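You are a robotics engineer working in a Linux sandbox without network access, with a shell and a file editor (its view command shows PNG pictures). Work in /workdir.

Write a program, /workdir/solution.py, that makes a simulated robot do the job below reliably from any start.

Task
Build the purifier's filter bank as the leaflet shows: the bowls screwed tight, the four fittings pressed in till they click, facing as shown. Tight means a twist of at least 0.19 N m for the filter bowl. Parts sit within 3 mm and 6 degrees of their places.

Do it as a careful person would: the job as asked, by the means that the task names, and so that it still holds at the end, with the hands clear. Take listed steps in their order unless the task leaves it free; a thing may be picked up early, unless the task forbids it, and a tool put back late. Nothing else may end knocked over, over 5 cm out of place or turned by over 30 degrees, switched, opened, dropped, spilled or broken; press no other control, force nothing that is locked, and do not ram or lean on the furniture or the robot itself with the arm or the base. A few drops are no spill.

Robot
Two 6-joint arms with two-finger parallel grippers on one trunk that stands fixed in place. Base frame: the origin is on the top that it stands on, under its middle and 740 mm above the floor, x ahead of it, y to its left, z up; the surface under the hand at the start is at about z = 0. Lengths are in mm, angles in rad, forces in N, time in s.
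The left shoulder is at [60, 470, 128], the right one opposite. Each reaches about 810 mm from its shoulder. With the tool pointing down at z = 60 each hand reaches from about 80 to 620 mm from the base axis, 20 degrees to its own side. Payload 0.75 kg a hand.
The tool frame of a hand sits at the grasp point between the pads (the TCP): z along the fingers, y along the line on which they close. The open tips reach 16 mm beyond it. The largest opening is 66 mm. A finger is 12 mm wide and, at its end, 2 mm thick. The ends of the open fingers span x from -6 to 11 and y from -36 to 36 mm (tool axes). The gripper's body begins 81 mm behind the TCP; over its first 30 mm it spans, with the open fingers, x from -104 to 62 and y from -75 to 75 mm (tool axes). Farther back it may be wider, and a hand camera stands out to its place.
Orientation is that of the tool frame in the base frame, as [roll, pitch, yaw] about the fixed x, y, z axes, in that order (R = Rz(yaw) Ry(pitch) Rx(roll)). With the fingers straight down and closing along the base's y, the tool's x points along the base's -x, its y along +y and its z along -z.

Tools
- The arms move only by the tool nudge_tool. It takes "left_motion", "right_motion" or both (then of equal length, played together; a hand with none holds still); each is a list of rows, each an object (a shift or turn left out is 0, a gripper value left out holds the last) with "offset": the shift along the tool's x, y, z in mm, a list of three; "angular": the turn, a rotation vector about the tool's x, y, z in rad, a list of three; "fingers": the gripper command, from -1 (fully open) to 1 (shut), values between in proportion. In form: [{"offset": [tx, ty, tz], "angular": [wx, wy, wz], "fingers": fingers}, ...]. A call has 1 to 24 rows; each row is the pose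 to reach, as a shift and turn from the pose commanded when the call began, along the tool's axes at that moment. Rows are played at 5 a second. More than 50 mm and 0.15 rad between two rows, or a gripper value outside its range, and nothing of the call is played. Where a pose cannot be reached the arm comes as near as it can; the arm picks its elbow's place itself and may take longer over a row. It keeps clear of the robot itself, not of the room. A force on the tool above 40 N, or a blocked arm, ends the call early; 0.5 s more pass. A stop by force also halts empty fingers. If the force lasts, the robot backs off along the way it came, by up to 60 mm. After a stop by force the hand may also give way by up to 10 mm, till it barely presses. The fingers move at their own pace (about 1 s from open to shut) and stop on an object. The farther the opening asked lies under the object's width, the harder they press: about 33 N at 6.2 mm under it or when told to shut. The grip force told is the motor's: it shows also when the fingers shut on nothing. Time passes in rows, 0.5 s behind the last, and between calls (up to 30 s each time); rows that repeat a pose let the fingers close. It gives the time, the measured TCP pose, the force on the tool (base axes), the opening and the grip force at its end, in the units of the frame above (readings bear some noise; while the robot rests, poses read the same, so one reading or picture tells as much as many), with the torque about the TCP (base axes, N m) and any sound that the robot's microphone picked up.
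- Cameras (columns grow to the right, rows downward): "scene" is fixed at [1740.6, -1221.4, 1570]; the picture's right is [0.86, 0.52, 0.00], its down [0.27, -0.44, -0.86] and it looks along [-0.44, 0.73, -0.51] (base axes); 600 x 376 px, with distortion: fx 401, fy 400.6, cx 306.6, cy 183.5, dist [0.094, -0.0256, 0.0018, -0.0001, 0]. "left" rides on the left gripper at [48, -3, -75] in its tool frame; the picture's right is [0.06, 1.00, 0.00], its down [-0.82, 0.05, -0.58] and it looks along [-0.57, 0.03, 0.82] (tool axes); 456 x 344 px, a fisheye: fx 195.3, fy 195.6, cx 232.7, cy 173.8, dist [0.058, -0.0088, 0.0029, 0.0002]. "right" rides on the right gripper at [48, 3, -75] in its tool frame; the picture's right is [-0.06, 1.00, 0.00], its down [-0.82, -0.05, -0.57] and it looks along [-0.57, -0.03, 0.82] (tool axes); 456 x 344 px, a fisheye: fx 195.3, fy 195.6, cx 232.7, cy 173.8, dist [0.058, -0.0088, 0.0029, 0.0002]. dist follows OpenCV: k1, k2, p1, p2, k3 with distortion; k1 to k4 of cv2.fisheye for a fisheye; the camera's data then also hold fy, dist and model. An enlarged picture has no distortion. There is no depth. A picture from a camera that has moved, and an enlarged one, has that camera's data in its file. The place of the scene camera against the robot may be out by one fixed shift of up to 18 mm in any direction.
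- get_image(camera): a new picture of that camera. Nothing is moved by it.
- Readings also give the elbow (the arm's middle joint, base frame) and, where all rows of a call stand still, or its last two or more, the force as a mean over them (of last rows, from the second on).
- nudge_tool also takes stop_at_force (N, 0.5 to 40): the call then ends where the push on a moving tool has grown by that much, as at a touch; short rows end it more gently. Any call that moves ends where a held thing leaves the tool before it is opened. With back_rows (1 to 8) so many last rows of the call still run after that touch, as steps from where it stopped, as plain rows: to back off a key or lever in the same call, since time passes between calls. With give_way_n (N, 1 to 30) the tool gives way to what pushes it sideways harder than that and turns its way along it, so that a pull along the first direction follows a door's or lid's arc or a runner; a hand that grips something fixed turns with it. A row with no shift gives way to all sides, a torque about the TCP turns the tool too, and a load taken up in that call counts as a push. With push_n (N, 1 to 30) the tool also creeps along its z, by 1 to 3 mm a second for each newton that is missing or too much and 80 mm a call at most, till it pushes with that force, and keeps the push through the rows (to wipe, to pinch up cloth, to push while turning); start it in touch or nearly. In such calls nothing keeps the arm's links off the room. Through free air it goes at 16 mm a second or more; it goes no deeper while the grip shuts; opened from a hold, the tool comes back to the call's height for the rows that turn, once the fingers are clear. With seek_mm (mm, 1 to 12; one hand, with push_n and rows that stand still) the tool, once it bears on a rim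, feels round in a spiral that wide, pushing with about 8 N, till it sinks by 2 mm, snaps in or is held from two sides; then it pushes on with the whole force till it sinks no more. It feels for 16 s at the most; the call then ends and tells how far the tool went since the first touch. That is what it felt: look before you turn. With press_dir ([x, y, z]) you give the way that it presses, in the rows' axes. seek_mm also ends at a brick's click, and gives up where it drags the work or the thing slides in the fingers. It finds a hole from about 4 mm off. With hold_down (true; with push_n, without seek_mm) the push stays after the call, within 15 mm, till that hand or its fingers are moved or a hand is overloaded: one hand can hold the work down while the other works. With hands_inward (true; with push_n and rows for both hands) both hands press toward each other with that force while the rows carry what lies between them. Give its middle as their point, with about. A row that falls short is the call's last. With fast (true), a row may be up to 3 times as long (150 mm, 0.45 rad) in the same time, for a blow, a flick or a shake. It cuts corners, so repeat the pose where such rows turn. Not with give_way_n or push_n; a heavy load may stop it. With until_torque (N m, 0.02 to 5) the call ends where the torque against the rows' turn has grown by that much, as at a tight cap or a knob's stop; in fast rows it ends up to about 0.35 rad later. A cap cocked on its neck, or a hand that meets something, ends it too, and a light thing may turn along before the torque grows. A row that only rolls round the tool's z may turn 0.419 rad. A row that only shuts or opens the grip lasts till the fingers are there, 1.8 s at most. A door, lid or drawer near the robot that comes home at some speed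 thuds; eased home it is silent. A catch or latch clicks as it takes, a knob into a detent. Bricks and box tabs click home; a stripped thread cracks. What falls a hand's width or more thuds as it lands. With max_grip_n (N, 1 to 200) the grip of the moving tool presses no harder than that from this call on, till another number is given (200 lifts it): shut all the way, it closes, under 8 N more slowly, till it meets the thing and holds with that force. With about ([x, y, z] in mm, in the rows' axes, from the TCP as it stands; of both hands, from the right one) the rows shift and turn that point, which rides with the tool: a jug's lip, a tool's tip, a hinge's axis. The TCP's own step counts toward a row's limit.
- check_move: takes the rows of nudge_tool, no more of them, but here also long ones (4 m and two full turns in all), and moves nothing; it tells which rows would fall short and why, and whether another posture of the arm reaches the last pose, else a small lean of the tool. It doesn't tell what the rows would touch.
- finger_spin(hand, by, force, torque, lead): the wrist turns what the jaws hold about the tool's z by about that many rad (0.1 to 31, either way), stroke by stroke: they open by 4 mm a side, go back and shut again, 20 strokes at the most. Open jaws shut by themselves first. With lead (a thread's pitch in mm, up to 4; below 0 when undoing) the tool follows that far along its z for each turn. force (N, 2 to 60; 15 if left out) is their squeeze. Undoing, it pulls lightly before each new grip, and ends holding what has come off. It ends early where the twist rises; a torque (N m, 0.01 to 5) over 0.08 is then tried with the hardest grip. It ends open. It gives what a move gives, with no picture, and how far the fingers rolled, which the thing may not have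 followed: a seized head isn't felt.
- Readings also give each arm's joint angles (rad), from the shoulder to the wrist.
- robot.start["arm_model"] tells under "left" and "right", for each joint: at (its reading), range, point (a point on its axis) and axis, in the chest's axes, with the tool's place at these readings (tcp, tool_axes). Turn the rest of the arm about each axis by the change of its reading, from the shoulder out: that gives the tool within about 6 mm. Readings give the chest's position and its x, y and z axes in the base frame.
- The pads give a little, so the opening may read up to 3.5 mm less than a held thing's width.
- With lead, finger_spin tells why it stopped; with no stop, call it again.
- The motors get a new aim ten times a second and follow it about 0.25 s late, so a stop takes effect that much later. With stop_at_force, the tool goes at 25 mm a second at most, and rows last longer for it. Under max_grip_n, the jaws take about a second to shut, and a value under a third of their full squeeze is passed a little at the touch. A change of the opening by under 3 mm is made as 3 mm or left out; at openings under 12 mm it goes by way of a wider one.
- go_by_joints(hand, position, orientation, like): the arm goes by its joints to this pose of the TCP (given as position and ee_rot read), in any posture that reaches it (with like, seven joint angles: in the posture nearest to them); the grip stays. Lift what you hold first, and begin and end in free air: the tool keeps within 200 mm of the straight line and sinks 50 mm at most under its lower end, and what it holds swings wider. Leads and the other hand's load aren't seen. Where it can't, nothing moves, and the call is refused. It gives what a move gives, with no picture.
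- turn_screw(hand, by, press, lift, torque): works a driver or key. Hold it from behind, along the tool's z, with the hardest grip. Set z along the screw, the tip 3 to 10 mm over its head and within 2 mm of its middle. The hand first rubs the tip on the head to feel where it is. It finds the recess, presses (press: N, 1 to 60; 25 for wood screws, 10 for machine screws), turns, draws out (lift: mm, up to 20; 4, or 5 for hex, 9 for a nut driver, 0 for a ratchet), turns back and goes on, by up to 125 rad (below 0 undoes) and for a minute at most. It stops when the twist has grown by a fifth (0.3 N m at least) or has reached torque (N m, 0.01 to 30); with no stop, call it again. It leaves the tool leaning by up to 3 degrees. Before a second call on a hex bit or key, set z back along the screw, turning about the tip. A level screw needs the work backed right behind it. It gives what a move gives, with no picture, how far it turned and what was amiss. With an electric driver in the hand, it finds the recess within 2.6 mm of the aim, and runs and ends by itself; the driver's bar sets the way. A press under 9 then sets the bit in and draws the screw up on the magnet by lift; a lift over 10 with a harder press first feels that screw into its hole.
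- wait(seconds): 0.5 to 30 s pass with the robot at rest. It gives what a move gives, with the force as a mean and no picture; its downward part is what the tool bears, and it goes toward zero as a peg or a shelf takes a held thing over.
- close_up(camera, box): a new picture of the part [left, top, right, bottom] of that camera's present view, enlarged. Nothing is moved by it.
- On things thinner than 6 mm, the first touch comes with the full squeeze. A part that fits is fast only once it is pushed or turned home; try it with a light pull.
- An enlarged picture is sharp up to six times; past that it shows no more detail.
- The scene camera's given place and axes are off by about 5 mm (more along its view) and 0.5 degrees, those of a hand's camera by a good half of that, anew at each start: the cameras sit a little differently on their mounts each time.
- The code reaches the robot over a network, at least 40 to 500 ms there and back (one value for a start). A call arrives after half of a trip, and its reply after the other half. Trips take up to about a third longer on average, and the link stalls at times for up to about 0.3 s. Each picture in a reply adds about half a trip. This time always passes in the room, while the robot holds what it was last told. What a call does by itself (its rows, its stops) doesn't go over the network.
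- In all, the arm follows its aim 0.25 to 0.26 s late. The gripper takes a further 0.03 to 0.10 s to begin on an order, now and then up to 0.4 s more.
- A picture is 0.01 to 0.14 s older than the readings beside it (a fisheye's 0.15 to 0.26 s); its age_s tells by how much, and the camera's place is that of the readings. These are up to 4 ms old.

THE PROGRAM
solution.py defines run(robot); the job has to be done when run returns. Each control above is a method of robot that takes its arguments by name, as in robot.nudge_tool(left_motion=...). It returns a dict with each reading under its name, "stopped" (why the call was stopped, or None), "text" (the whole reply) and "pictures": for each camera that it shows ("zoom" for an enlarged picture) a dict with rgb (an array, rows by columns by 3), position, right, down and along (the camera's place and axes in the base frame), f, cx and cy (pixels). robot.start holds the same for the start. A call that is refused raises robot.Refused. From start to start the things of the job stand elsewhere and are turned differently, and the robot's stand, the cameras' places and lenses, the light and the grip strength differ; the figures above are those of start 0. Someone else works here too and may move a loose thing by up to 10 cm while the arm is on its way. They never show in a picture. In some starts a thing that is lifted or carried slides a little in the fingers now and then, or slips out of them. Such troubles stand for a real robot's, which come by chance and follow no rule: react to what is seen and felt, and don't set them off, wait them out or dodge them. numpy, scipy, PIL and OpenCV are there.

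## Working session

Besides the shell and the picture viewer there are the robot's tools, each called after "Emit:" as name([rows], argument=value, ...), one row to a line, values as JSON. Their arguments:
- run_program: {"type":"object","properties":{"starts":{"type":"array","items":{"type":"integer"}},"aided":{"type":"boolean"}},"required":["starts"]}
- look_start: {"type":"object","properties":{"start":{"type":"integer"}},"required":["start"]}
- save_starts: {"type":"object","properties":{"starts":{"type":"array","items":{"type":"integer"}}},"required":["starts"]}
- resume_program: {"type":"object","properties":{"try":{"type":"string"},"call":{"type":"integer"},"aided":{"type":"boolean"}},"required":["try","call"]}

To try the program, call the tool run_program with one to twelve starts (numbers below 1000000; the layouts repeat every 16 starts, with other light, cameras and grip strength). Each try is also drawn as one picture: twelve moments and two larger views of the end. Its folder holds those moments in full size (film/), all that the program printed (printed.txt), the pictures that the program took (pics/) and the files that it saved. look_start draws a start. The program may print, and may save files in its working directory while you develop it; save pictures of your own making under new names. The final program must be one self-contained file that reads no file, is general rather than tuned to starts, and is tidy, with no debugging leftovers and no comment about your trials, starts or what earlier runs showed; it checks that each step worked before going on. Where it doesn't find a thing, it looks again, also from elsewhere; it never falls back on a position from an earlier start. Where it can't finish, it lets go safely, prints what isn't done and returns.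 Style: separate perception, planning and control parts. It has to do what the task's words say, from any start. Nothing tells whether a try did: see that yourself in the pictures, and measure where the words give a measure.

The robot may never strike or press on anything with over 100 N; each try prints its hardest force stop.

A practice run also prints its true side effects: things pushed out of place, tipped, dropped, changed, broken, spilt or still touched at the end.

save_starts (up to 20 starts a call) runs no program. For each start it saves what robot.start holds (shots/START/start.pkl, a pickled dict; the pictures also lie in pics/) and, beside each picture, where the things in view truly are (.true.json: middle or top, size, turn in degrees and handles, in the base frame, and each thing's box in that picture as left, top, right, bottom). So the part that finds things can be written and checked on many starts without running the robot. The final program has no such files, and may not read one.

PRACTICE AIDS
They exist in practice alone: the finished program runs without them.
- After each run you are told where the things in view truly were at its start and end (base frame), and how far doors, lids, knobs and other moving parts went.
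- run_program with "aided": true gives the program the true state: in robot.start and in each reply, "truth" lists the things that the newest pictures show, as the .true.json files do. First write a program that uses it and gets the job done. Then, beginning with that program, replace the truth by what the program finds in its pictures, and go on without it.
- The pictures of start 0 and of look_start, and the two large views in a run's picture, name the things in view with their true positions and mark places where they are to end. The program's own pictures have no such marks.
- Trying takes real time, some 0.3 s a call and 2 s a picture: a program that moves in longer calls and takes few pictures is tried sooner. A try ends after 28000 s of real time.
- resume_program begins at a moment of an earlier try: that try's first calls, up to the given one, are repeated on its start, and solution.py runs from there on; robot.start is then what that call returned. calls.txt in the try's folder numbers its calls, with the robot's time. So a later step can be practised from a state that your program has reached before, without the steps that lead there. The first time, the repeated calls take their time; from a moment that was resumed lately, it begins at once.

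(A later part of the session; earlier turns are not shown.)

```bash
cd /workdir && cat src/90_job.py
```

```text
# ======================================================================================
# The job
# ======================================================================================

# Once the bowls are on, the hand that reaches these fittings on their tray no longer reaches their
# ports. So they wait loosely in their ports, turned aside, till it is their turn to be fitted.
SET_READY = [(INLET, PORTS[0]), (GAUGE, PORTS[1])]
TURNED_ASIDE = 16 * DEG
ATTEMPTS = 16


class Job:
    """Works through the leaflet's steps, and takes up again what goes wrong."""

    def __init__(self, robot):
        link = Link(robot)
        self.world, self.arms = World(), [Arm(link, "left"), Arm(link, "right")]
        self.scout = Scout(self.world, self.arms)
        self.fitter, self.planner = Fitter(self.scout), self.scout.planner
        self.home = self.working_place = None

    def prepare(self):
        self.scout.calibrate()
        self.scout.survey()
        self.home = self.world.head
        self.persist("finding the parts", self.find_parts)
        self.working_place = self.planner.working_place()

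    def build(self):
        self.work_through(SET_READY, final=False)
        self.work_through(STEPS)
        self.persist("checking the fittings", self.inspect)
        self.work_through(STEPS)

    def work_through(self, steps, final=True):
        for kind, seat in steps:
            if not self.world.is_done(kind, seat):
                note('=== STEP', kind.name, seat[1], final)  #dev
                self.planner.least_room = LEAST_ROOM
                self.keep_head_at(self.working_place, 20, 6 * DEG)
                self.persist(f"fitting the {kind.name}", self.advance, kind, seat, final)

    def inspect(self):
        """Looks at how the fittings face, in case a hand has brushed one."""
        note('=== STEP', 'inspect')  #dev
        for part in self.world.parts:
            if part.kind.facing is not None and self.scout.look_round(self.arms[int(part.seat[1] < 0)], part):
                part.accept(2.5)
        return True

    def persist(self, what, action, *arguments, attempts=ATTEMPTS):
        """Repeats an action till it tells that there is no more to do."""
        for _ in range(attempts):
            try:
                if action(*arguments):
                    return
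            except Trouble as trouble:
                print(f"While {what}: {trouble}.")
                self.recover(trouble)
        raise Hopeless(f"{what} does not work out")

    def recover(self, trouble):
        for arm in self.arms:
            with suppress(Trouble):
                self.fitter.back_out(arm)
        if isinstance(trouble, HeadLost):
            self.scout.refind_head()
        if isinstance(trouble, Cramped):
            self.planner.least_room = TIGHT_ROOM
            self.keep_head_at(self.working_place, 6, 2 * DEG)

    def find_parts(self):
        held = [arm.load.part for arm in self.arms if arm.load]
        for part in self.world.parts:
            if not part.pose and part not in held:
                self.scout.hunt(part)
        return True

    def keep_head_at(self, goal, shift, yaw):
        """Slides the head toward or away from the robot, and turns it, if it is too far from a pose."""
        def slide():
            head = self.world.head
            if abs(head.p[0] - goal.p[0]) < shift and abs(wrap(head.yaw - goal.yaw)) < yaw:
                return True
            note('slide from', head.p, round(head.yaw / DEG, 1), 'to', goal.p, round(goal.yaw / DEG, 1))  #dev
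            self.fitter.slide_head(upright((goal.p[0], head.p[1], 0), goal.yaw))
            return False

        with suppress(Hopeless):
            self.persist("sliding the head", slide, attempts=3)

    def advance(self, kind, seat, final):
        """Does the next thing that brings a part of some kind onto a seat."""
        there, yaw = self.world.part_on(seat, kind), None if final else kind.facing + TURNED_ASIDE
        if there and (there.done if final else abs(wrap(there.pose.yaw - yaw)) < 7 * DEG):
            return True
        self.find_parts()
        target = self.planner.stand_on(kind, seat, final, yaw)
        holder = next((arm for arm in self.arms if arm.load), None)
        if holder:
            self.fitter.deliver(holder, target)
        elif there and kind is BOWL and (there.turned or there.pose.p[2] < THREAD_START + 3 and there.pose.axis[2] > np.cos(4.5 * DEG)):
            self.fitter.tighten(there)
        elif there and kind is SEAL:
            move = self.planner.pushing(there)
            if not move.arm:
                raise Cramped("neither hand can push the seal down")
            note('PUSH', round(move.cost, 1), move.arm.side, 'hd/lean', [round(a / DEG) for t in [move.pose @ move.grasp.tool] for a in (bearing(t.axis), np.arccos(-t.axis[2]))])  #dev
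            self.fitter.push_down(move)
        else:
            self.bring([there] if there else [part for part in self.world.parts if part.kind is kind and not part.done], target)
        return False

    def bring(self, parts, target):
        """Takes the handiest of some parts to a stand, or one step nearer to it."""
        parts, move = sorted(parts, key=lambda part: part.fallen), Move(np.inf)
        for part in parts:
            move = min(move, self.planner.route(part, target, move.cost), key=lambda move: move.cost)
        if move.arm:
            note('MOVE', round(move.cost, 1), move.arm.side, move.pose.p.round(), '->', move.target.seat, 'hd/lean', [round(a / DEG) for t in [move.pose @ move.grasp.tool] for a in (bearing(t.axis), np.arccos(-t.axis[2]) * np.sign(-t.R[2, 0]))], 'w', move.grasp.width)  #dev
            self.fitter.carry(move)
        elif parts[-1].fallen and self.planner.least_room == TIGHT_ROOM:
            self.fitter.drag(parts[-1])
        else:
            raise Cramped(f"there is no way to get the {parts[0].kind.name} to its seat")

    def tidy_up(self):
        """Puts down what is still held, puts the head back where it stood, and takes the hands clear."""
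        for arm in self.arms:
            if arm.load:
                with suppress(Trouble):
                    self.fitter.lay_down(arm)
        note('=== STEP', 'tidy')  #dev
        if self.home:
            self.keep_head_at(self.home, 22, 12 * DEG)
        for arm in self.arms:
            with suppress(Trouble):
                self.scout.park(arm)

    def report(self):
        missing = [f"{kind.name} ({'port' if kind.clicks else 'socket'} {(PORTS if kind.clicks else SOCKETS).index(seat) + 1})"
                   for kind, seat in STEPS if not self.world.is_done(kind, seat)]
        print("Not done: " + ", ".join(missing) + "." if missing else "The filter bank is built.")


def run(robot):
    job = Job(robot)
    try:
        job.prepare()
        job.build()
    except (Trouble, Hopeless) as trouble:
        print(f"Giving up: {trouble}.")
    job.tidy_up()
    job.report()
```

```bash
cd /workdir && cat src/60_planning.py
```

```text
# ======================================================================================
# Planning
# ======================================================================================

BACK_OFF = 55.0   # how far a hand stands back along its axis before and after a grasp
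HOVER = 13.0      # how far a part stands over its seat while it is looked at
LIFT = 32.0       # how far a part is raised straight up from where it stood
LEAST_ROOM, TIGHT_ROOM = 1.0, -1.0   # the room to spare round a hand as a rule, and at a pinch
DRAG_OPENING = 4.0
WORKING_X = 405.0


class Room:
    """The space that some bodies take up."""

    def __init__(self, bodies):
        solids = [(*body.pose.at([a, b]), radius) for body in bodies for a, b, radius in body.shape.solids]
        a, b, self.radii = (np.array(column) for column in zip(*solids, (-Z * 999, -Z * 998, 0)))
        self.starts, self.axes, self.lengths = a, unit(b - a), np.linalg.norm(b - a, axis=1)
        faces = [np.c_[f[:, :3] @ body.pose.R.T, f[:, 3] - f[:, :3] @ body.pose.R.T @ body.pose.p]
                 for body in bodies for f in body.shape.faces] + [np.array([[0, 0, 1, 999]])]
        self.faces, self.firsts = np.vstack(faces), np.cumsum([0] + [len(f) for f in faces[:-1]])

    def distances(self, points):
        heights = points @ self.axes.T - (self.starts * self.axes).sum(1)
        squares = (points ** 2).sum(1)[:, None] - 2 * points @ self.starts.T + (self.starts ** 2).sum(1)
        radial = np.sqrt(np.maximum(squares - heights ** 2, 0)) - self.radii
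        axial = np.maximum(-heights, heights - self.lengths) - 0.6
        rounds = np.maximum(radial, axial)
        rounds = np.where((radial > 0) & (axial > 0), np.hypot(radial, axial), rounds)
        blocks = np.maximum.reduceat(points @ self.faces[:, :3].T + self.faces[:, 3], self.firsts, axis=1)
        return np.minimum(rounds.min(1), blocks.min(1))

    def hand_clearance(self, tool, opening):
        points, needs = hand_points(round(opening))
        return float((self.distances(tool.at(points)) - needs).min())

    def clearance(self, arm, tool, opening, floor=TRAY_RIM, load=None):
        """The least room round an arm and its load; that round its links counts half. The fingertips
        may go down to a floor, which is known well; all else keeps above a tray's rim round that floor."""
        points, needs = hand_points(round(opening))
        heights = tool.at(points)[:, 2] - needs - np.where(points[:, 2] > -12, floor - 3, min(floor + 8, TRAY_RIM))
        links, radii = arm.kinematics.links(tool)
        least = min(self.hand_clearance(tool, opening), heights.min(), (self.distances(links) - radii).min() / 2,
                    links[-1, 2] - 60)
        if load:
            skin = (tool @ load.hold).at(load.part.kind.shape.skin)
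            least = min(least, self.distances(skin).min(), skin[:, 2].min() - TRAY_RIM)
        return float(least)


def posture_cost(arm, tool):
    """How awkward a pose is for an arm, without bound where it cannot be taken."""
    kinematics = arm.kinematics
    stretch = kinematics.stretch(tool)
    if stretch > 594:
        return np.inf
    q = arm.model.readings(tool)
    if q[4] < 0.3 or np.any(q < kinematics.LOW + 0.08) or np.any(q > kinematics.HIGH - 0.08):
        return np.inf
    return (max(stretch - 545, 0) / 25) ** 2 + (q[3] / 1.6) ** 2 + (q[5] / 2.5) ** 2 + (max(0.7 - q[4], 0) / 0.4) ** 2


def crowding_cost(clearance, least=LEAST_ROOM):
    return np.inf if clearance < least else (max(9 - clearance, 0) / 3.3) ** 2


def repeat_cost(tool, miss):
    """How much speaks against a pose for being like one at which a grasp has failed."""
    twist = miss.twist_to(tool)
    return 4 * max(1 - np.linalg.norm(twist[:3]) / 25 - np.linalg.norm(twist[3:]), 0)


def backed(tool, distance=BACK_OFF):
    return tool.shifted(-distance * tool.axis)


def clear_of(kind, tool):
    """The poses by which a hand leaves a part. From a seal, the fingers first go straight up."""
    return [tool.shifted(Z * 9), backed(tool.shifted(Z * 9), BACK_OFF - 9)] if kind is SEAL else [backed(tool)]


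def opened(width, stand):
    """The opening with which a part is met or left: narrow on the crowded head and for one that lies."""
    return min(width + (15 if not stand.seat and is_upright(stand.poses[0]) else 9), FULL_OPENING)


def cheapest(options, further_cost):
    """Of pairs of first cost and option, the pair that is least once a further cost is added."""
    best = (np.inf, None)
    for cost, option in sorted(options, key=lambda pair: pair[0]):
        if cost >= best[0]:
            break
        best = min(best, (cost + further_cost(option), option), key=lambda pair: pair[0])
    return best


@dataclass(eq=False)
class Stand:
    """Where a part stands or is to stand: poses that are as good as each other, how far it goes
    straight up from there to get clear, and its seat if that is on the head. A final stand is
    one at which it is pressed home. The misses are those of the part that stands there."""

    poses: list
    rise: float = LIFT
    seat: tuple = None
    final: bool = False
    misses: tuple = ()

    @cached_property
    def ups(self):
        """The upward direction in the part's frame, for each pose."""
        return np.array([pose.R[2] for pose in self.poses])


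@dataclass
class Move:
    """One carry of a part: the arm, the pose to which its grasp refers, and where the part goes."""

    cost: float
    arm: Arm = None
    part: Part = None
    pose: Pose = None
    grasp: Grasp = None
    target: Stand = None


class Planner:
    """Chooses grasps, postures and paths that keep the arms clear of the world and of each other."""

    REGRASP_COST = 5.0

    def __init__(self, world, arms):
        self.world, self.arms, self.least_room = world, arms, LEAST_ROOM

    def other(self, arm):
        return self.arms[1 - self.arms.index(arm)]

    def room(self, but=None):
        return Room(self.world.bodies(but))

    def room_with_other_arm(self, arm):
        other = self.other(arm)
        elbow, wrist = other.kinematics.chain(other.kinematics.inverse(other.tool))[2][2:4]
        bodies = [Body(hand_shape(round(other.opening)), other.tool), Body(Shape(solids=[(elbow, wrist, 42)]), Pose())]
        return Room(self.world.bodies() + bodies)

    # -- stands --------------------------------------------------------------------------

    def stand_of(self, part):
        rise = part.kind.entries[0] + HOVER - part.pose.p[2] if part.seat else LIFT
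        return Stand(part.kind.alike(self.world.pose_of(part)), rise, part.seat, misses=part.misses)

    def stand_on(self, kind, seat, final=True, yaw=None):
        z = TUBE_TOP + 5 if kind is SEAL else LOOSE if kind.clicks and not final else kind.home
        pose = self.world.head @ upright((*seat, z), (kind.facing or 0.0) if yaw is None else yaw)
        return Stand(kind.alike(pose), kind.entries[0] + HOVER - z, seat, final)

    def free_spots(self, room):
        """The roomiest points of the trays and of the table round them."""
        middles = np.array([tray.p for tray in self.world.trays] + [self.world.head.p])
        low, high = middles.min(0) - 70, middles.max(0) + 70
        points = np.array([self.world.surface((x, y, 0)) for x in np.arange(280, high[0], 20)
                           for y in np.arange(low[1], high[1], 20)])
        free, spots = np.minimum(room.distances(points + 5 * Z), 90), []
        while len(spots) < 8 and free.max() > 30:
            spots.append(points[free.argmax()])
            free[np.linalg.norm(points - spots[-1], axis=1) < 90] = 0
        return spots

    def stations(self, part):
        """The stands at which a part can be put down to be taken again in another way. One that has
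        fallen over may be laid down again."""
        kind, world, yaws = part.kind, self.world, np.arange(0, 360, 30) * DEG
        taken = [other.seat for other in world.parts if other is not part]
        seats = [seat for seat in (PORTS if kind.clicks else SOCKETS if kind is TUBE else []) if seat not in taken]
        stands = [self.stand_on(kind, seat, False, yaw) for seat in ([part.seat] if part.clicked else seats)
                  for yaw in (yaws + 15 * DEG if kind.facing is not None else [0.0])]
        if part.clicked:
            return stands
        room = self.room(part)
        spots = self.free_spots(room) + [world.surface(point) for point in world.head.at([(112, y, 0) for y in (-30, 0, 30, 60)])]
        poses = [Pose(spot) for spot in spots if kind.radius > 15 or part.fallen and kind.facing is None]
        if part.fallen:
            attitudes = kind.attitudes[:1] if kind.facing is None else [part.pose.R, *kind.attitudes[:2]]
            poses += [kind.laid(turn(Z * yaw) @ axes, spot) for spot, axes, yaw in product(spots[:8], attitudes, yaws)]
        return stands + [Stand(kind.alike(pose)) for pose in poses if room.distances(pose.at(kind.shape.skin)).min() > 8]

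    # -- picking and placing -------------------------------------------------------------

    def access(self, arm, kind, stand, grasp, room, least_room):
        """The cost of the best way for an arm to be at a stand with a grasp, and the part's pose then."""
        floor = min(stand.poses[0].at(kind.shape.skin)[:, 2].min() - 1, TRAY_RIM)
        fingers, jaws = (stand.ups @ grasp.tool.R[:, [2, 1]]).T
        poses = [stand.poses[i] for i in np.flatnonzero((fingers < -0.3) & (np.abs(jaws) < 0.7))]

        def postures(pose):
            tool = pose @ grasp.tool
            cost = posture_cost(arm, tool)
            if cost < np.inf:
                cost = max(cost, posture_cost(arm, backed(tool)), posture_cost(arm, tool.shifted(Z * stand.rise)))
                cost += sum(repeat_cost(tool.shifted(-pose.at(kind.middle)), miss) for miss in stand.misses)
            return cost + (0.0 if is_upright(pose) else 6 * tool.R[2, 1] ** 2)

        def crowding(pose):
            tool, least = pose @ grasp.tool, np.inf
            steps = [(backed(tool, d), opened(grasp.width, stand)) for d in (0, 18, 36, BACK_OFF)]
            steps += [(tool.shifted(Z * z), grasp.width) for z in np.linspace(0, stand.rise, int(stand.rise / 25) + 2)]
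            for step, opening in steps:
                least = min(least, room.clearance(arm, step, opening, floor))
                if least < least_room:
                    break
            return crowding_cost(least, least_room)

        return cheapest([(postures(pose), pose) for pose in poses], crowding)

    def pushing(self, part):
        """The best way to push a seal down its tube."""
        world, kind = self.world, part.kind
        room = Room([Body(LEAFLET.shape, world.leaflet)]
                    + [world.body_of(other) for other in world.parts if other.pose and other.seat != part.seat])
        stand = Stand(kind.alike(world.head @ upright((*part.seat, kind.home))), TUBE_TOP + HOVER - kind.home, part.seat)
        askew = part.pose.axis[2] < np.cos(6 * DEG)
        pushes = SEAL_SLIDES if part.pose.p[2] > SLID + (-1 if askew else 4) else SEAL_PRESSES
        ways = [(*self.access(arm, kind, stand, push, room, self.least_room), arm, push)
                for arm, push in product(self.arms, pushes)]
        cost, pose, arm, push = min(ways, key=lambda way: way[0] + way[3].cost)
        return Move(cost, arm, part, pose, push, stand) if cost < np.inf else Move(cost)

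    def route(self, part, target, bound=np.inf):
        """The first carry of the cheapest way, under a bound, to get a part to a stand: straight or by
        stations. The search goes from stands to ways of holding and on to stands, and weighs each such
        step only when its turn has come."""
        kind, room, source = part.kind, self.room(part), self.stand_of(part)
        ways = list(product(self.arms, kind.grasps + (kind.spare_grasps if part.fallen else [])))
        stands, reached, queue, order = [target] + self.stations(part), {source}, [], counter()

        def offer(cost, stand, way, node, first, weighed=False):
            if cost < bound and node not in reached:
                heappush(queue, (cost, next(order), stand, way, node, first, weighed))

        for way in ways:
            offer(way[1].cost, source, way, way, None)
        while queue:
            cost, _, stand, way, node, first, weighed = heappop(queue)
            if node in reached:
                continue
            if not weighed:
                more, pose = self.access(way[0], kind, stand, way[1], room, self.least_room)
                offer(cost + more, stand, way, node, first or Move(0, way[0], part, pose, way[1]), True)
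                continue
            reached.add(node)
            if node is target:
                return replace(first, cost=cost)
            for end in stands if node is way else ():
                offer(cost + self.REGRASP_COST * (end is not target), end, way, end, replace(first, target=first.target or end))
            for other in ways if node is stand else ():
                offer(cost + other[1].cost, stand, other, other, first)
        return Move(np.inf)

    def dragging(self, part):
        """The best arm, with the first and last pose of its fingertips, to draw a fallen part into the open."""
        room, skin = self.room(part), part.pose.at(part.kind.shape.skin)
        top = skin[skin[:, 2] > skin[:, 2].max() - 6].mean(0)
        step = max(circle(np.zeros(3), Z, 32, 16), key=lambda way: -0.15 * way[0] * (top[0] > 550) + sum(
            room.distances(skin + share * way).min() for share in (0.25, 0.5, 1)))
        tools = [(arm, Pose(top - R @ (TIP_X, 0, TIP_Z), R)) for arm, heading, lean in
                 product(self.arms, range(-90, 91, 30), (5, 20, 35)) for R in [tool_axes(heading * DEG, lean * DEG)]]

        def crowding(way):
            arm, tool = way
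            return crowding_cost(min(room.clearance(arm, pose, DRAG_OPENING, 0)
                                     for pose in (backed(tool), tool, tool.shifted(step))), TIGHT_ROOM)

        way = cheapest([(max(posture_cost(arm, pose) for pose in (backed(tool), tool, tool.shifted(step))) + lean_of(tool),
                         (arm, tool)) for arm, tool in tools], crowding)[1]
        return way and (*way, way[1].shifted(step))

    def landing(self, arm, stands):
        """Of some stands, the one at which an arm best puts down its load, and the load's pose there."""
        load, room = arm.load, self.room()
        grasp = Grasp(load.hold.inverse(), load.width)
        options = [(*self.access(arm, load.part.kind, stand, grasp, room, TIGHT_ROOM), stand) for stand in stands]
        cost, pose, stand = min(options, key=lambda option: option[0], default=(np.inf, None, None))
        return (stand, pose) if cost < np.inf else None

    # -- shifting the head ---------------------------------------------------------------

    def forks(self, goal, world=None):
        """For each arm a way to straddle the head so that it can be slid to a pose, or None."""
        world = world or self.world
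        start = world.head
        heads = [start.twisted(start.twist_to(goal) * share) for share in np.linspace(0, 1, 5)]
        rooms = [Room(world.with_head_at(head).bodies()) for head in heads]
        choice = WALL_FORKS + (BOWL_FORKS if all(world.is_done(BOWL, seat) for seat in SOCKETS) else [])
        found = []
        for arm in self.arms:
            def crowding(fork):
                steps = [(room, head @ fork.tool) for room, head in zip(rooms, heads)]
                steps += [(room, backed(tool, d)) for room, tool in (steps[0], steps[-1]) for d in (25, BACK_OFF)]
                return crowding_cost(min(room.clearance(arm, tool, fork.width) for room, tool in steps))

            options = [(fork.cost + max(posture_cost(arm, backed(head @ fork.tool, d))
                                        for head, d in product((start, goal), (0, BACK_OFF))), fork)
                       for fork in choice if fork.tool.p[1] * arm.sign > 0]
            found.append(cheapest(options, crowding)[1])
        return found if all(found) else None

    def working_place(self):
        """The nearest place to the robot, down to where both arms reach all seats well, to which the
        head can be slid without touching the leaflet, and from which it can be slid back once built."""
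        head, leaflet = self.world.head, Room([Body(LEAFLET.shape, self.world.leaflet)])
        built = copy(self.world)
        built.parts = [Part(kind, upright((*seat, kind.home), kind.facing or 0.0), seat, True) for kind, seat in STEPS]
        back = np.linspace((WALL_X - 2, -150, 2), (WALL_X - 2, 150, 2), 16)
        for x in np.arange(min(WORKING_X, head.p[0]), head.p[0] + 1, 5):
            goal = upright((x, head.p[1], 0))
            if leaflet.distances(goal.at(back)).min() > 10 and self.forks(goal) and self.forks(goal, built):
                return goal
        return head

    # -- screwing ------------------------------------------------------------------------

    def stroke(self, part):
        """The best arm and grasp for turning a bowl, with the yaws between which it can swing. The
        steeper the hand stands, the better it feels the twist."""
        room, best = self.room(part), (np.inf, None)
        for arm, grasp in product(self.arms, grasps((0, 0, 97), 53, [0], (0, 8, 15, 22, 30, 40), 6.0)):
            toward = bearing(self.world.pose_of(part).p - arm.kinematics.shoulder) - self.world.head.yaw

            def fits(yaw):
                tools = [self.world.head @ upright((*part.seat, z), yaw) @ grasp.tool for z in (BOWL.home, THREAD_START)]
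                return (all(posture_cost(arm, tool) < 2.6 for tool in [*tools, backed(tools[1])])
                        and room.clearance(arm, tools[0], FULL_OPENING) > 4)

            ends = [list(takewhile(fits, toward + way * np.arange(0, 126, 5) * DEG))[-1:] for way in (1, -1)]
            if all(ends) and ends[0][0] - ends[1][0] > 0.5:
                (first,), (last,) = ends
                best = min(best, (3.0 / (first - last) + 2.5 * lean_of(grasp.tool), (arm, grasp, first, last)),
                           key=lambda pair: pair[0])
        return best[1]

    # -- paths ---------------------------------------------------------------------------

    def path(self, arm, goal, opening):
        """Joint readings, one a row, that take an arm to a pose: straight up, across by the
        joints and straight down, as low as leaves enough room."""
        room, start = self.room_with_other_arm(arm), arm.tool
        opening = max(opening, arm.opening)

        def clearance(tool):
            return room.clearance(arm, tool, opening, load=arm.load)

        ends = [(tool.p, clearance(tool)) for tool in (start, goal)]
        best = (-np.inf, None, None)
        for height, middle in product((0, 110, 150, 190, 240, 300), (False, True)):
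            vias = [within_reach(arm, tool.shifted(Z * max(height - tool.p[2], 0))) for tool in (start, goal)]
            if middle:
                halfway = (vias[0].p + vias[1].p) / 2
                vias.insert(1, within_reach(arm, vias[0].twisted(vias[0].twist_to(vias[1]) / 2).shifted(
                    Z * 30 + X * max(420 - halfway[0], 0))))
            qs = arm.line(start, vias[0], arm.FAST)
            for a, b in zip(vias, vias[1:]):
                qs += arm.arc(a, b)
            qs += arm.line(vias[-1], goal, arm.FAST)
            if any(q[4] < 0.15 or np.any(q < arm.kinematics.LOW) or np.any(q > arm.kinematics.HIGH) for q in qs):
                continue
            tools = [arm.model.tool(q) for q in in_steps(qs, 2)]
            found = np.array([clearance(tool) for tool in tools])
            wanted = [min([18] + [free + 0.25 * np.linalg.norm(tool.p - p) for p, free in ends]) for tool in tools]
            spare = (found - wanted).min()
            if spare > -1.5:
                return qs
            best = max(best, (spare, found.min(), qs), key=lambda option: option[0])
        if best[2] is None or best[1] < min(2, *(free - 1 for _, free in ends)):
            raise Trouble(f"the {arm.side} arm has no clear way")
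        return best[2]


def in_steps(qs, count):
    return qs[:1] + [a + (b - a) * (i + 1) / count for a, b in zip(qs, qs[1:]) for i in range(count)]


def parking(arm):
    return Pose((330, arm.sign * 440, 290), tool_axes(0, 0.1))


def viewpoint(arm, target, distance, heading=0.0, lean=0.2, roll=0.0):
    """A pose from which a hand points at a target, leaning further where it has to reach."""
    for lean in np.arange(lean, 1.15, 0.03):
        axes = tool_axes(bearing(target - arm.kinematics.shoulder) + arm.sign * heading, lean) @ turn(-Z * arm.sign * roll)
        tool = Pose(target - axes[:, 2] * distance, axes)
        if arm.kinematics.stretch(tool) < 580:
            break
    return within_reach(arm, tool)


def within_reach(arm, tool, stretch=594.0):
    """A pose drawn toward the shoulder till the arm reaches it."""
    while arm.kinematics.stretch(tool) > stretch:
        tool = tool.shifted(4 * unit((arm.kinematics.shoulder - tool.p + arm.kinematics.HAND * tool.axis) * [1, 1, 0.1]))
    return tool
```

```bash
cd /workdir && cat src/80_skills.py
```

```text
# ======================================================================================
# Skills: handling
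# ======================================================================================

NEAR = 30.0          # how far a hand stands back for its last look before a grasp


def close_in(arm, tool, short):
    """From where the fingers are just clear of a part, goes on till some way short of a grasp."""
    arm.settle(backed(tool, NEAR), backed(tool, NEAR).p, 2.0)
    arm.move(backed(tool, short), speed=70, rest=2)


def is_engaged(kind, z):
    """Whether a part whose foot is at some height over its seat may hold fast enough to lift the head."""
    return kind is not BOWL and z < kind.entries[-1] - 2


class Descent:
    """Takes a part down the upright over a seat. Heights and offsets are those of the part's foot."""

    STEP = 15.0
    FIRM = 6.0       # how much more force than made a part slide shows that it goes no farther
    STRAIN = 27.0    # the reading in N that keeps well short of a stop by force, at which the arm backs off

    def __init__(self, scout, arm, load, seat, pose):
        self.scout, self.arm, self.load, self.seat, self.kind = scout, arm, load, seat, load.part.kind
        self.place = upright((*seat, 0), (scout.world.head.inverse() @ pose).yaw)
        self.frame, self.aside = scout.world.head @ self.place, np.zeros(3)

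    def look(self):
        if self.arm.load:
            self.scout.check_load(self.arm)
        self.frame = self.scout.see_head(self.arm, self.seat) @ self.place

    def tool(self, z, aside=(0, 0, 0)):
        return self.frame @ Pose(np.add(Z * z, aside)) @ self.load.hold.inverse()

    @property
    def point(self):
        return self.arm.tool.at(self.load.hold.p)

    @property
    def foot(self):
        return self.frame.local(self.point)

    @property
    def strained(self):
        return self.arm.reading("wrist_force")[2] > self.STRAIN

    def line_up(self, entry):
        """Brings the foot close over the place at which it enters."""
        self.arm.move(self.tool(entry + HOVER - 3), speed=60, rest=2)
        self.look()
        for z in (7, 4, 3, 3):
            self.arm.move(self.tool(entry + z), speed=40)
            note('  hover', z, self.foot - Z * entry)  #dev
            if z < 7 and np.linalg.norm(self.foot[:2]) < 0.7:
                return

    def thread(self, entry):
        """Lowers the part till its foot has passed a height. Where it is held up, it feels round."""
        for attempt in range(5):
            self.line_up(entry)
            self.arm.move(self.tool(entry - 7), speed=25, free=False)
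            for radius in (1.2, 2.2, 3.2, None):
                note('  TRY', self.kind.name, attempt, radius, self.foot - Z * entry, 'F', self.arm.reading('wrist_force'))  #dev
                if self.foot[2] < entry - 2.8:
                    return
                if radius:
                    ring = [*circle(np.zeros(3), Z, radius, 8), np.zeros(3)]
                    self.arm.press([self.tool(entry - 4, aside) for aside in ring], self.point, 2.0)
            self.arm.move(self.tool(entry + HOVER, self.foot * [1, 1, 0]), speed=50, free=False)
        raise Trouble(f"the {self.kind.name} does not go onto its seat")

    def lower(self, z):
        self.arm.move(self.tool(z), speed=50, free=False)
        note('  low', z, self.foot, 'F', self.arm.reading('wrist_force'))  #dev

    def shove(self, goal, force, step=STEP):
        """Presses one step on toward a height. Tells whether the part stuck, and the force by which it lags."""
        start = self.foot[2]
        end = max(start - step, min(goal, start) - 2)
        with suppress(Stopped):
            self.arm.press([self.tool(z, self.aside) for z in np.linspace(start, end, 4)[1:]], self.point, force)
        foot = self.foot
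        note('  push', round(force, 1), foot, 'lag', round(foot[2] - end, 1), 'aside', self.aside[:2], 'F', self.arm.reading('wrist_force'), self.arm.opening, self.arm.link.sounds)  #dev
        self.aside = np.clip(self.aside - 0.5 * foot * [1, 1, 0], -4, 4)
        return start - foot[2] < 1.2, self.arm.hardness(self.point) * (foot[2] - end)

    def slide(self, goal, force, most):
        """Takes a tight part down to a height, or till it sticks under the most force that it may get."""
        lag = np.inf
        while self.foot[2] > goal + 1:
            stuck, lag = self.shove(goal, force, self.STEP if lag < 3 else self.STEP / 2)
            if stuck and (force > most - 1 or self.strained):
                return
            force = np.clip(force + max(lag, 3 if stuck else -3) * (not self.strained), 0, most)

    def push(self, goal, most):
        """Takes the foot down to a height, pressing the harder the more it lags, till it clicks or
        stands up to a firm press. Tells whether it got there."""
        force, enough = 0.0, self.FIRM
        self.arm.link.sounds = ""
        while self.foot[2] > goal - 8:
            stuck, lag = self.shove(goal, force)
            if self.kind.clicks and self.arm.link.sounds:
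                return True
            there = self.foot[2] < goal + 2 and not self.kind.clicks
            if stuck and (force > most - 1 or there and (force > enough - 1 or self.strained)):
                return there
            enough = enough if stuck else force + self.FIRM
            force = np.clip(force + max(lag, self.FIRM if stuck else -self.FIRM), 0, most)
        return False


class Screwing:
    """Screws a bowl down stroke by stroke. The hand presses on it all the while, which keeps the
    loose head from turning along till the bowl is well tight. Twists are in N m."""

    PRESS = 9.0
    FREE_RUN = 800 * DEG   # how far a bowl surely turns before it meets its seat
    RISING, TIGHT = 0.17, 0.38
    PAD_MOMENT = 0.33      # the most that the pads bear across the bowl, which a leaning wrist feels too

    def __init__(self, scout, part, arm, grasp, first, last):
        self.scout, self.part, self.arm, self.grasp, self.first, self.last = scout, part, arm, grasp, first, last
        self.head, self.yaw = scout.world.head, first
        self.doubt = self.PAD_MOMENT * np.tan(lean_of(grasp.tool))

    @property
    def height(self):
        return max(THREAD_START - PITCH * self.part.turned / (2 * np.pi), BOWL.home)

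    def tool(self, yaw, sink=0.0):
        return self.head @ upright((*self.part.seat, self.height - sink), yaw) @ self.grasp.tool

    def swing(self, yaw, sink=0.0):
        """The poses by which the hand goes round to a yaw."""
        yaws, self.yaw = np.linspace(self.yaw, yaw, int(abs(yaw - self.yaw) / 0.13) + 2)[1:], yaw
        return [self.tool(step, sink) for step in yaws]

    def take_hold(self):
        arm = self.arm
        arm.follow([arm.model.readings(tool) for tool in self.swing(self.first)], rest=2)
        self.head = self.scout.see_head(arm, self.part.seat)
        arm.settle(self.tool(self.first), self.tool(self.first).p, 1.0)
        arm.grip(0)
        if not arm.grips(self.grasp.width):
            raise Trouble("the filter bowl is not between the fingers")

    def stroke(self):
        """Turns on for one stroke, by small steps near the seat. Tells whether the bowl is tight,
        as shown by the twist or by the head, which begins to turn along."""
        arm, part, head_yaws = self.arm, self.part, []
        log = []  #dev
        while self.yaw > self.last + 0.01:
            free = 0.0 if arm.twist > self.RISING + self.doubt else self.FREE_RUN - part.turned
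            step = min(np.clip(free, 5 * DEG, 37 * DEG), self.yaw - self.last)
            part.turned += step
            arm.press(self.swing(self.yaw - step, 1.0), arm.tool.p, self.PRESS)
            log.append(round(arm.twist, 2))  #dev
            if not arm.grips(self.grasp.width):
                raise Trouble("the filter bowl has slipped from the fingers")
            twist = arm.twist
            head_yaws = head_yaws + [self.scout.see_head(arm, part.seat).yaw] if twist > self.RISING else []
            if twist > self.TIGHT + self.doubt or head_yaws and wrap(head_yaws[0] - head_yaws[-1]) > 2.5 * DEG:
                note('  tight', round(part.turned / DEG), log, np.array(head_yaws) / DEG)  #dev
                return True
        note('  turned', round(part.turned / DEG), log, arm.opening, 'head', self.scout.world.head.p[:2], round(self.scout.world.head.yaw / DEG, 1))  #dev
        return False

    def run(self):
        """Tells whether the bowl got tight."""
        arm, part, tight = self.arm, self.part, False
        self.scout.go(arm, backed(self.tool(self.first)), FULL_OPENING)
        self.head = self.scout.see_head(arm, part.seat)
        arm.move(backed(self.tool(self.first), NEAR), speed=70)
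        close_in(arm, self.tool(self.first), 0)
        while not tight and part.turned < 2 * self.FREE_RUN:
            self.take_hold()
            tight = self.stroke()
            part.pose = upright((*part.seat, self.height))
            arm.relax()
            arm.grip(FULL_OPENING)
        arm.move(backed(arm.tool), speed=80, rest=2, free=False)
        return tight


class Fitter:
    """Picks parts up, puts them in place, tightens bowls and slides the head."""

    def __init__(self, scout):
        self.scout, self.world, self.planner = scout, scout.world, scout.planner

    def carry(self, move):
        """Takes a part to its target. One that is on its target's seat already is only set right there."""
        arm, source = move.arm, self.planner.stand_of(move.part)
        stays = move.part.centred and source.seat == move.target.seat and is_engaged(move.part.kind, move.pose.p[2])
        self.take(move, source)
        if stays:
            stand, pose = self.planner.landing(arm, [move.target]) or (move.target, move.target.poses[0])
            descent = Descent(self.scout, arm, arm.load, stand.seat, pose)
            descent.look()
            self.leave_on_seat(descent, stand)
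        else:
            arm.move(arm.tool.shifted(Z * source.rise), speed=60, rest=2, free=False)
            self.scout.check_load(arm)
            self.deliver(arm, move.target)

    def take(self, move, stand):
        arm, part, grasp = move.arm, move.part, move.grasp
        self.world.set(part, move.pose, part.seat)

        def tool():
            return self.world.pose_of(part) @ grasp.tool

        part.misses += (tool().shifted(-move.pose.at(part.kind.middle)),)
        self.scout.go(arm, backed(tool()), opened(grasp.width, stand))
        self.scout.watch(arm, part)
        arm.move(backed(tool(), NEAR), speed=70, rest=2)
        self.scout.watch(arm, part)
        close_in(arm, tool(), 3)
        arm.settle(tool(), tool().p, 1.2)
        note('  at grasp', tool().twist_to(arm.tool)[:3])  #dev
        arm.grip(0)
        note('  gripped', arm.opening, arm.reading('finger_force'), tool().twist_to(arm.tool)[:3])  #dev
        if not arm.grips(grasp.width):
            arm.grip(opened(grasp.width, stand))
            raise Trouble(f"the {part.kind.name} is not between the fingers")
        part.misses, hold = (), arm.tool.inverse() @ self.world.pose_of(part)
        middle = hold.at(grasp.tool.p)
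        squared = turn_vector(turn_between(hold.R @ grasp.tool.R[:, 1], Y))
        arm.load = Load(part, hold.turned_about(middle, squared).shifted(-middle * Y), grasp.width)
        self.world.lose(part, arm.tool.p)

    def deliver(self, arm, target):
        """Puts an arm's load on a target, or on a station if it is held so that it cannot get there."""
        part = arm.load.part
        landing = self.planner.landing(arm, [target]) or self.planner.landing(arm, self.planner.stations(part))
        if not landing:
            self.lay_down(arm)
            raise Trouble(f"the {part.kind.name} was held askew")
        stand, pose = landing
        self.scout.go(arm, pose.shifted(Z * stand.rise) @ arm.load.hold.inverse())
        if stand.seat:
            descent = Descent(self.scout, arm, arm.load, stand.seat, pose)
            descent.look()
            if part.kind is SEAL:
                descent.line_up(TUBE_TOP)
            for entry in part.kind.entries if part.kind is not SEAL else ():
                descent.thread(entry)
            self.leave_on_seat(descent, stand)
        else:
            self.scout.check_load(arm)
            arm.move(*[pose.shifted(Z * z) @ arm.load.hold.inverse() for z in (20, 6)], speed=50)
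            arm.move(pose.shifted(-2.5 * Z) @ arm.load.hold.inverse(), speed=25, free=False)
            self.let_go(arm, stand, pose)
            self.scout.confirm(arm, part)

    def leave_on_seat(self, descent, stand):
        """Takes a part down as far as it goes in the hand, lets go, and checks where it is."""
        arm, kind, part, home = descent.arm, descent.kind, descent.load.part, False
        if kind is SEAL:
            descent.slide(PERCH, 0.0, 5.0)
        elif kind is BOWL or kind.clicks and not stand.final:
            descent.lower(LOOSE - 1)
        elif kind.clicks:
            descent.lower(descent.foot[2])
            home = part.clicked = part.clicked or descent.push(kind.home, kind.push)
        else:
            home = descent.push(kind.home, kind.push) and arm.grips(descent.load.width) and stand.final
        self.let_go(arm, stand, self.world.head @ descent.place.shifted(Z * (kind.home if home else descent.foot[2])))
        if home:
            self.scout.examine(arm, part)
            part.accept(2.5)
        else:
            self.scout.confirm(arm, part)

    def push_down(self, move):
        """Takes a seal down its tube, by its rim or with the fingertips on it."""
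        arm, part, kind, width = move.arm, move.part, move.part.kind, move.grasp.width
        descent, z = Descent(self.scout, arm, Load(part, move.grasp.tool.inverse(), width), part.seat, move.pose), part.pose.p[2]
        by_rim = move.grasp in SEAL_SLIDES
        self.scout.go(arm, descent.tool(TUBE_TOP + HOVER + 4), width + 8 * by_rim)
        descent.look()
        descent.line_up(z + 7 * by_rim)
        if by_rim:
            self.grip_squarely(descent, z)
            descent.slide(SLID, 6.0, 22.0)
        else:
            descent.push(kind.home, kind.push)
        part.pose = descent.place.shifted(Z * max(descent.foot[2], kind.home))
        arm.relax()
        arm.grip(width + 2.5)
        arm.move(*clear_of(kind, arm.tool), speed=80, rest=2, free=False)
        self.scout.confirm(arm, part)
        part.accept(1.3)

    def grip_squarely(self, descent, z):
        """Grips a seal on its tube, and sets it level if it is wedged askew. About the jaws' line
        the hand turns to or from a pose that leans more; across it, only well above the collar."""
        arm, load, tool = descent.arm, descent.load, descent.tool(z)
        middle, jaws = descent.frame.at(Z * z + SEAL.middle), tool.R[:, 1]
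        slant = turn_vector(turn_between(Z, self.world.pose_of(load.part).axis))
        slant *= np.linalg.norm(slant) > 5 * DEG
        pitch = slant @ jaws
        first = tool.turned_about(middle, jaws * min(pitch, 0) + (slant - pitch * jaws) * (z > COLLAR_TOP + 8))
        second = tool.turned_about(middle, jaws * min(-pitch, 0))
        arm.move(first, speed=30)
        arm.settle(first, middle, 0.9)
        arm.grip(0)
        note('  gripped', arm.opening, descent.foot - Z * z, 'slant', round(pitch / DEG), round(np.linalg.norm(slant) / DEG))  #dev
        if slant.any():
            arm.move(second, speed=40, free=False)
            load.hold = second.inverse() @ descent.frame @ Pose(Z * z)

    def let_go(self, arm, stand, pose):
        load = arm.load
        arm.relax()
        arm.grip(opened(load.width, stand))
        arm.load = None
        self.world.set(load.part, pose, stand.seat)
        arm.move(*clear_of(load.part.kind, arm.tool), speed=80, rest=2, free=False)

    def lay_down(self, arm):
        """Lowers a load just as it is held onto the nearest free spot, and lets go."""
        load, spots = arm.load, self.planner.free_spots(self.planner.room())
        spot = min(spots, key=lambda spot: np.linalg.norm(spot - arm.tool.p) + np.linalg.norm(spot - arm.kinematics.shoulder))
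        tool = within_reach(arm, load.part.kind.laid((arm.tool @ load.hold).R, spot) @ load.hold.inverse())
        points, _ = hand_points(round(arm.opening))
        tool = tool.shifted(Z * max(0.0, spot[2] + 1 - tool.at(points)[:, 2].min()))
        self.scout.go(arm, tool.shifted(Z * 45))
        arm.move(tool, speed=40, free=False)
        self.let_go(arm, Stand([tool @ load.hold]), tool @ load.hold)
        self.world.lose(load.part, tool.p)

    def drag(self, part):
        """Draws a fallen part away from what keeps the fingers from it."""
        way = self.planner.dragging(part)
        if not way:
            raise Cramped(f"neither hand gets at the {part.kind.name}")
        arm, first, last = way
        note('DRAG', arm.side, first.p, last.p)  #dev
        self.scout.go(arm, backed(first), DRAG_OPENING)
        self.world.lose(part, last.at(Z * TIP_Z))
        arm.move(first, speed=50, free=False)
        arm.press([first.shifted((last.p - first.p) * share) for share in (0, 0, 0, *np.linspace(0, 1, 8))], first.p, 6.0)
        arm.move(backed(last), speed=60, rest=2, free=False)

    def tighten(self, part):
        stroke = self.planner.stroke(part)
        if not stroke:
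            raise Cramped("neither hand can turn the filter bowl")
        note('stroke', stroke[0].side, round(lean_of(stroke[1].tool) / DEG), round((stroke[2] - stroke[3]) / DEG))  #dev
        if not Screwing(self.scout, part, *stroke).run():
            part.turned = 0.0
            self.scout.confirm(stroke[0], part)
            raise Trouble("the filter bowl turns without getting tight")
        self.scout.examine(stroke[0], part)
        part.accept(5.0 if part.turned > Screwing.FREE_RUN else 2.5)

    # -- shifting the head ---------------------------------------------------------------

    def slide_head(self, goal):
        """Slides the head to a pose, with the fingers of both hands astride it."""
        forks = dict(zip(self.scout.arms, self.planner.forks(goal) or ()))
        if not forks:
            raise Hopeless("the hands have no room to slide the filter head")
        note('forks', [(fork.width, fork.tool.p.round(), round(lean_of(fork.tool) / DEG)) for fork in forks.values()])  #dev
        for arm, fork in forks.items():
            self.scout.transfer(arm, backed(self.world.head @ fork.tool), fork.width)
        for arm, fork in forks.items():
            tool = self.scout.see_head(arm, (0, arm.sign * 80)) @ fork.tool
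            arm.move(backed(tool, 30), speed=70)
            arm.settle(backed(tool, 30), tool.p, 1.5)
            arm.move(tool, speed=50)
        ends = {arm: goal @ fork.tool for arm, fork in forks.items()}
        slack = {arm: goal.R[:, 0] * np.clip((end.p - arm.tool.p) @ goal.R[:, 0], -6, 6) for arm, end in ends.items()}
        move_together({arm: end.shifted(slack[arm]) for arm, end in ends.items()}, 40)
        self.world.head = goal
        move_together(ends, 40)
        move_together({arm: backed(end) for arm, end in ends.items()}, 70)
        self.scout.see_head(self.scout.arms[0], (0, 80))

    # -- getting out of trouble ----------------------------------------------------------

    def back_out(self, arm):
        """Takes a hand clear of what it is at, noting a load that has slipped out."""
        load = arm.load
        if load and not arm.grips(load.width):
            self.world.lose(load.part, arm.tool.p)
            arm.load = load = None
        if load:
            kind, pose = load.part.kind, arm.tool @ load.hold
            foot, seat = self.world.head.local(pose.p), self.world.seat_under(pose.p, 7)
            clear = max(kind.entries) + HOVER if np.all(np.abs(foot[:2]) < (70, 150)) else 40
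            if seat and is_engaged(kind, foot[2]):
                self.let_go(arm, Stand([], seat=seat), pose)
            elif foot[2] < clear:
                arm.move(arm.tool.shifted(Z * (clear - foot[2])), speed=50, free=False)
        elif self.planner.room().hand_clearance(arm.tool, arm.opening) < 10 or arm.tool.p[2] < 60:
            if arm.reading("finger_force") > 5:
                arm.grip(arm.opening + 12)
            arm.move(backed(arm.tool), speed=60, free=False)
```

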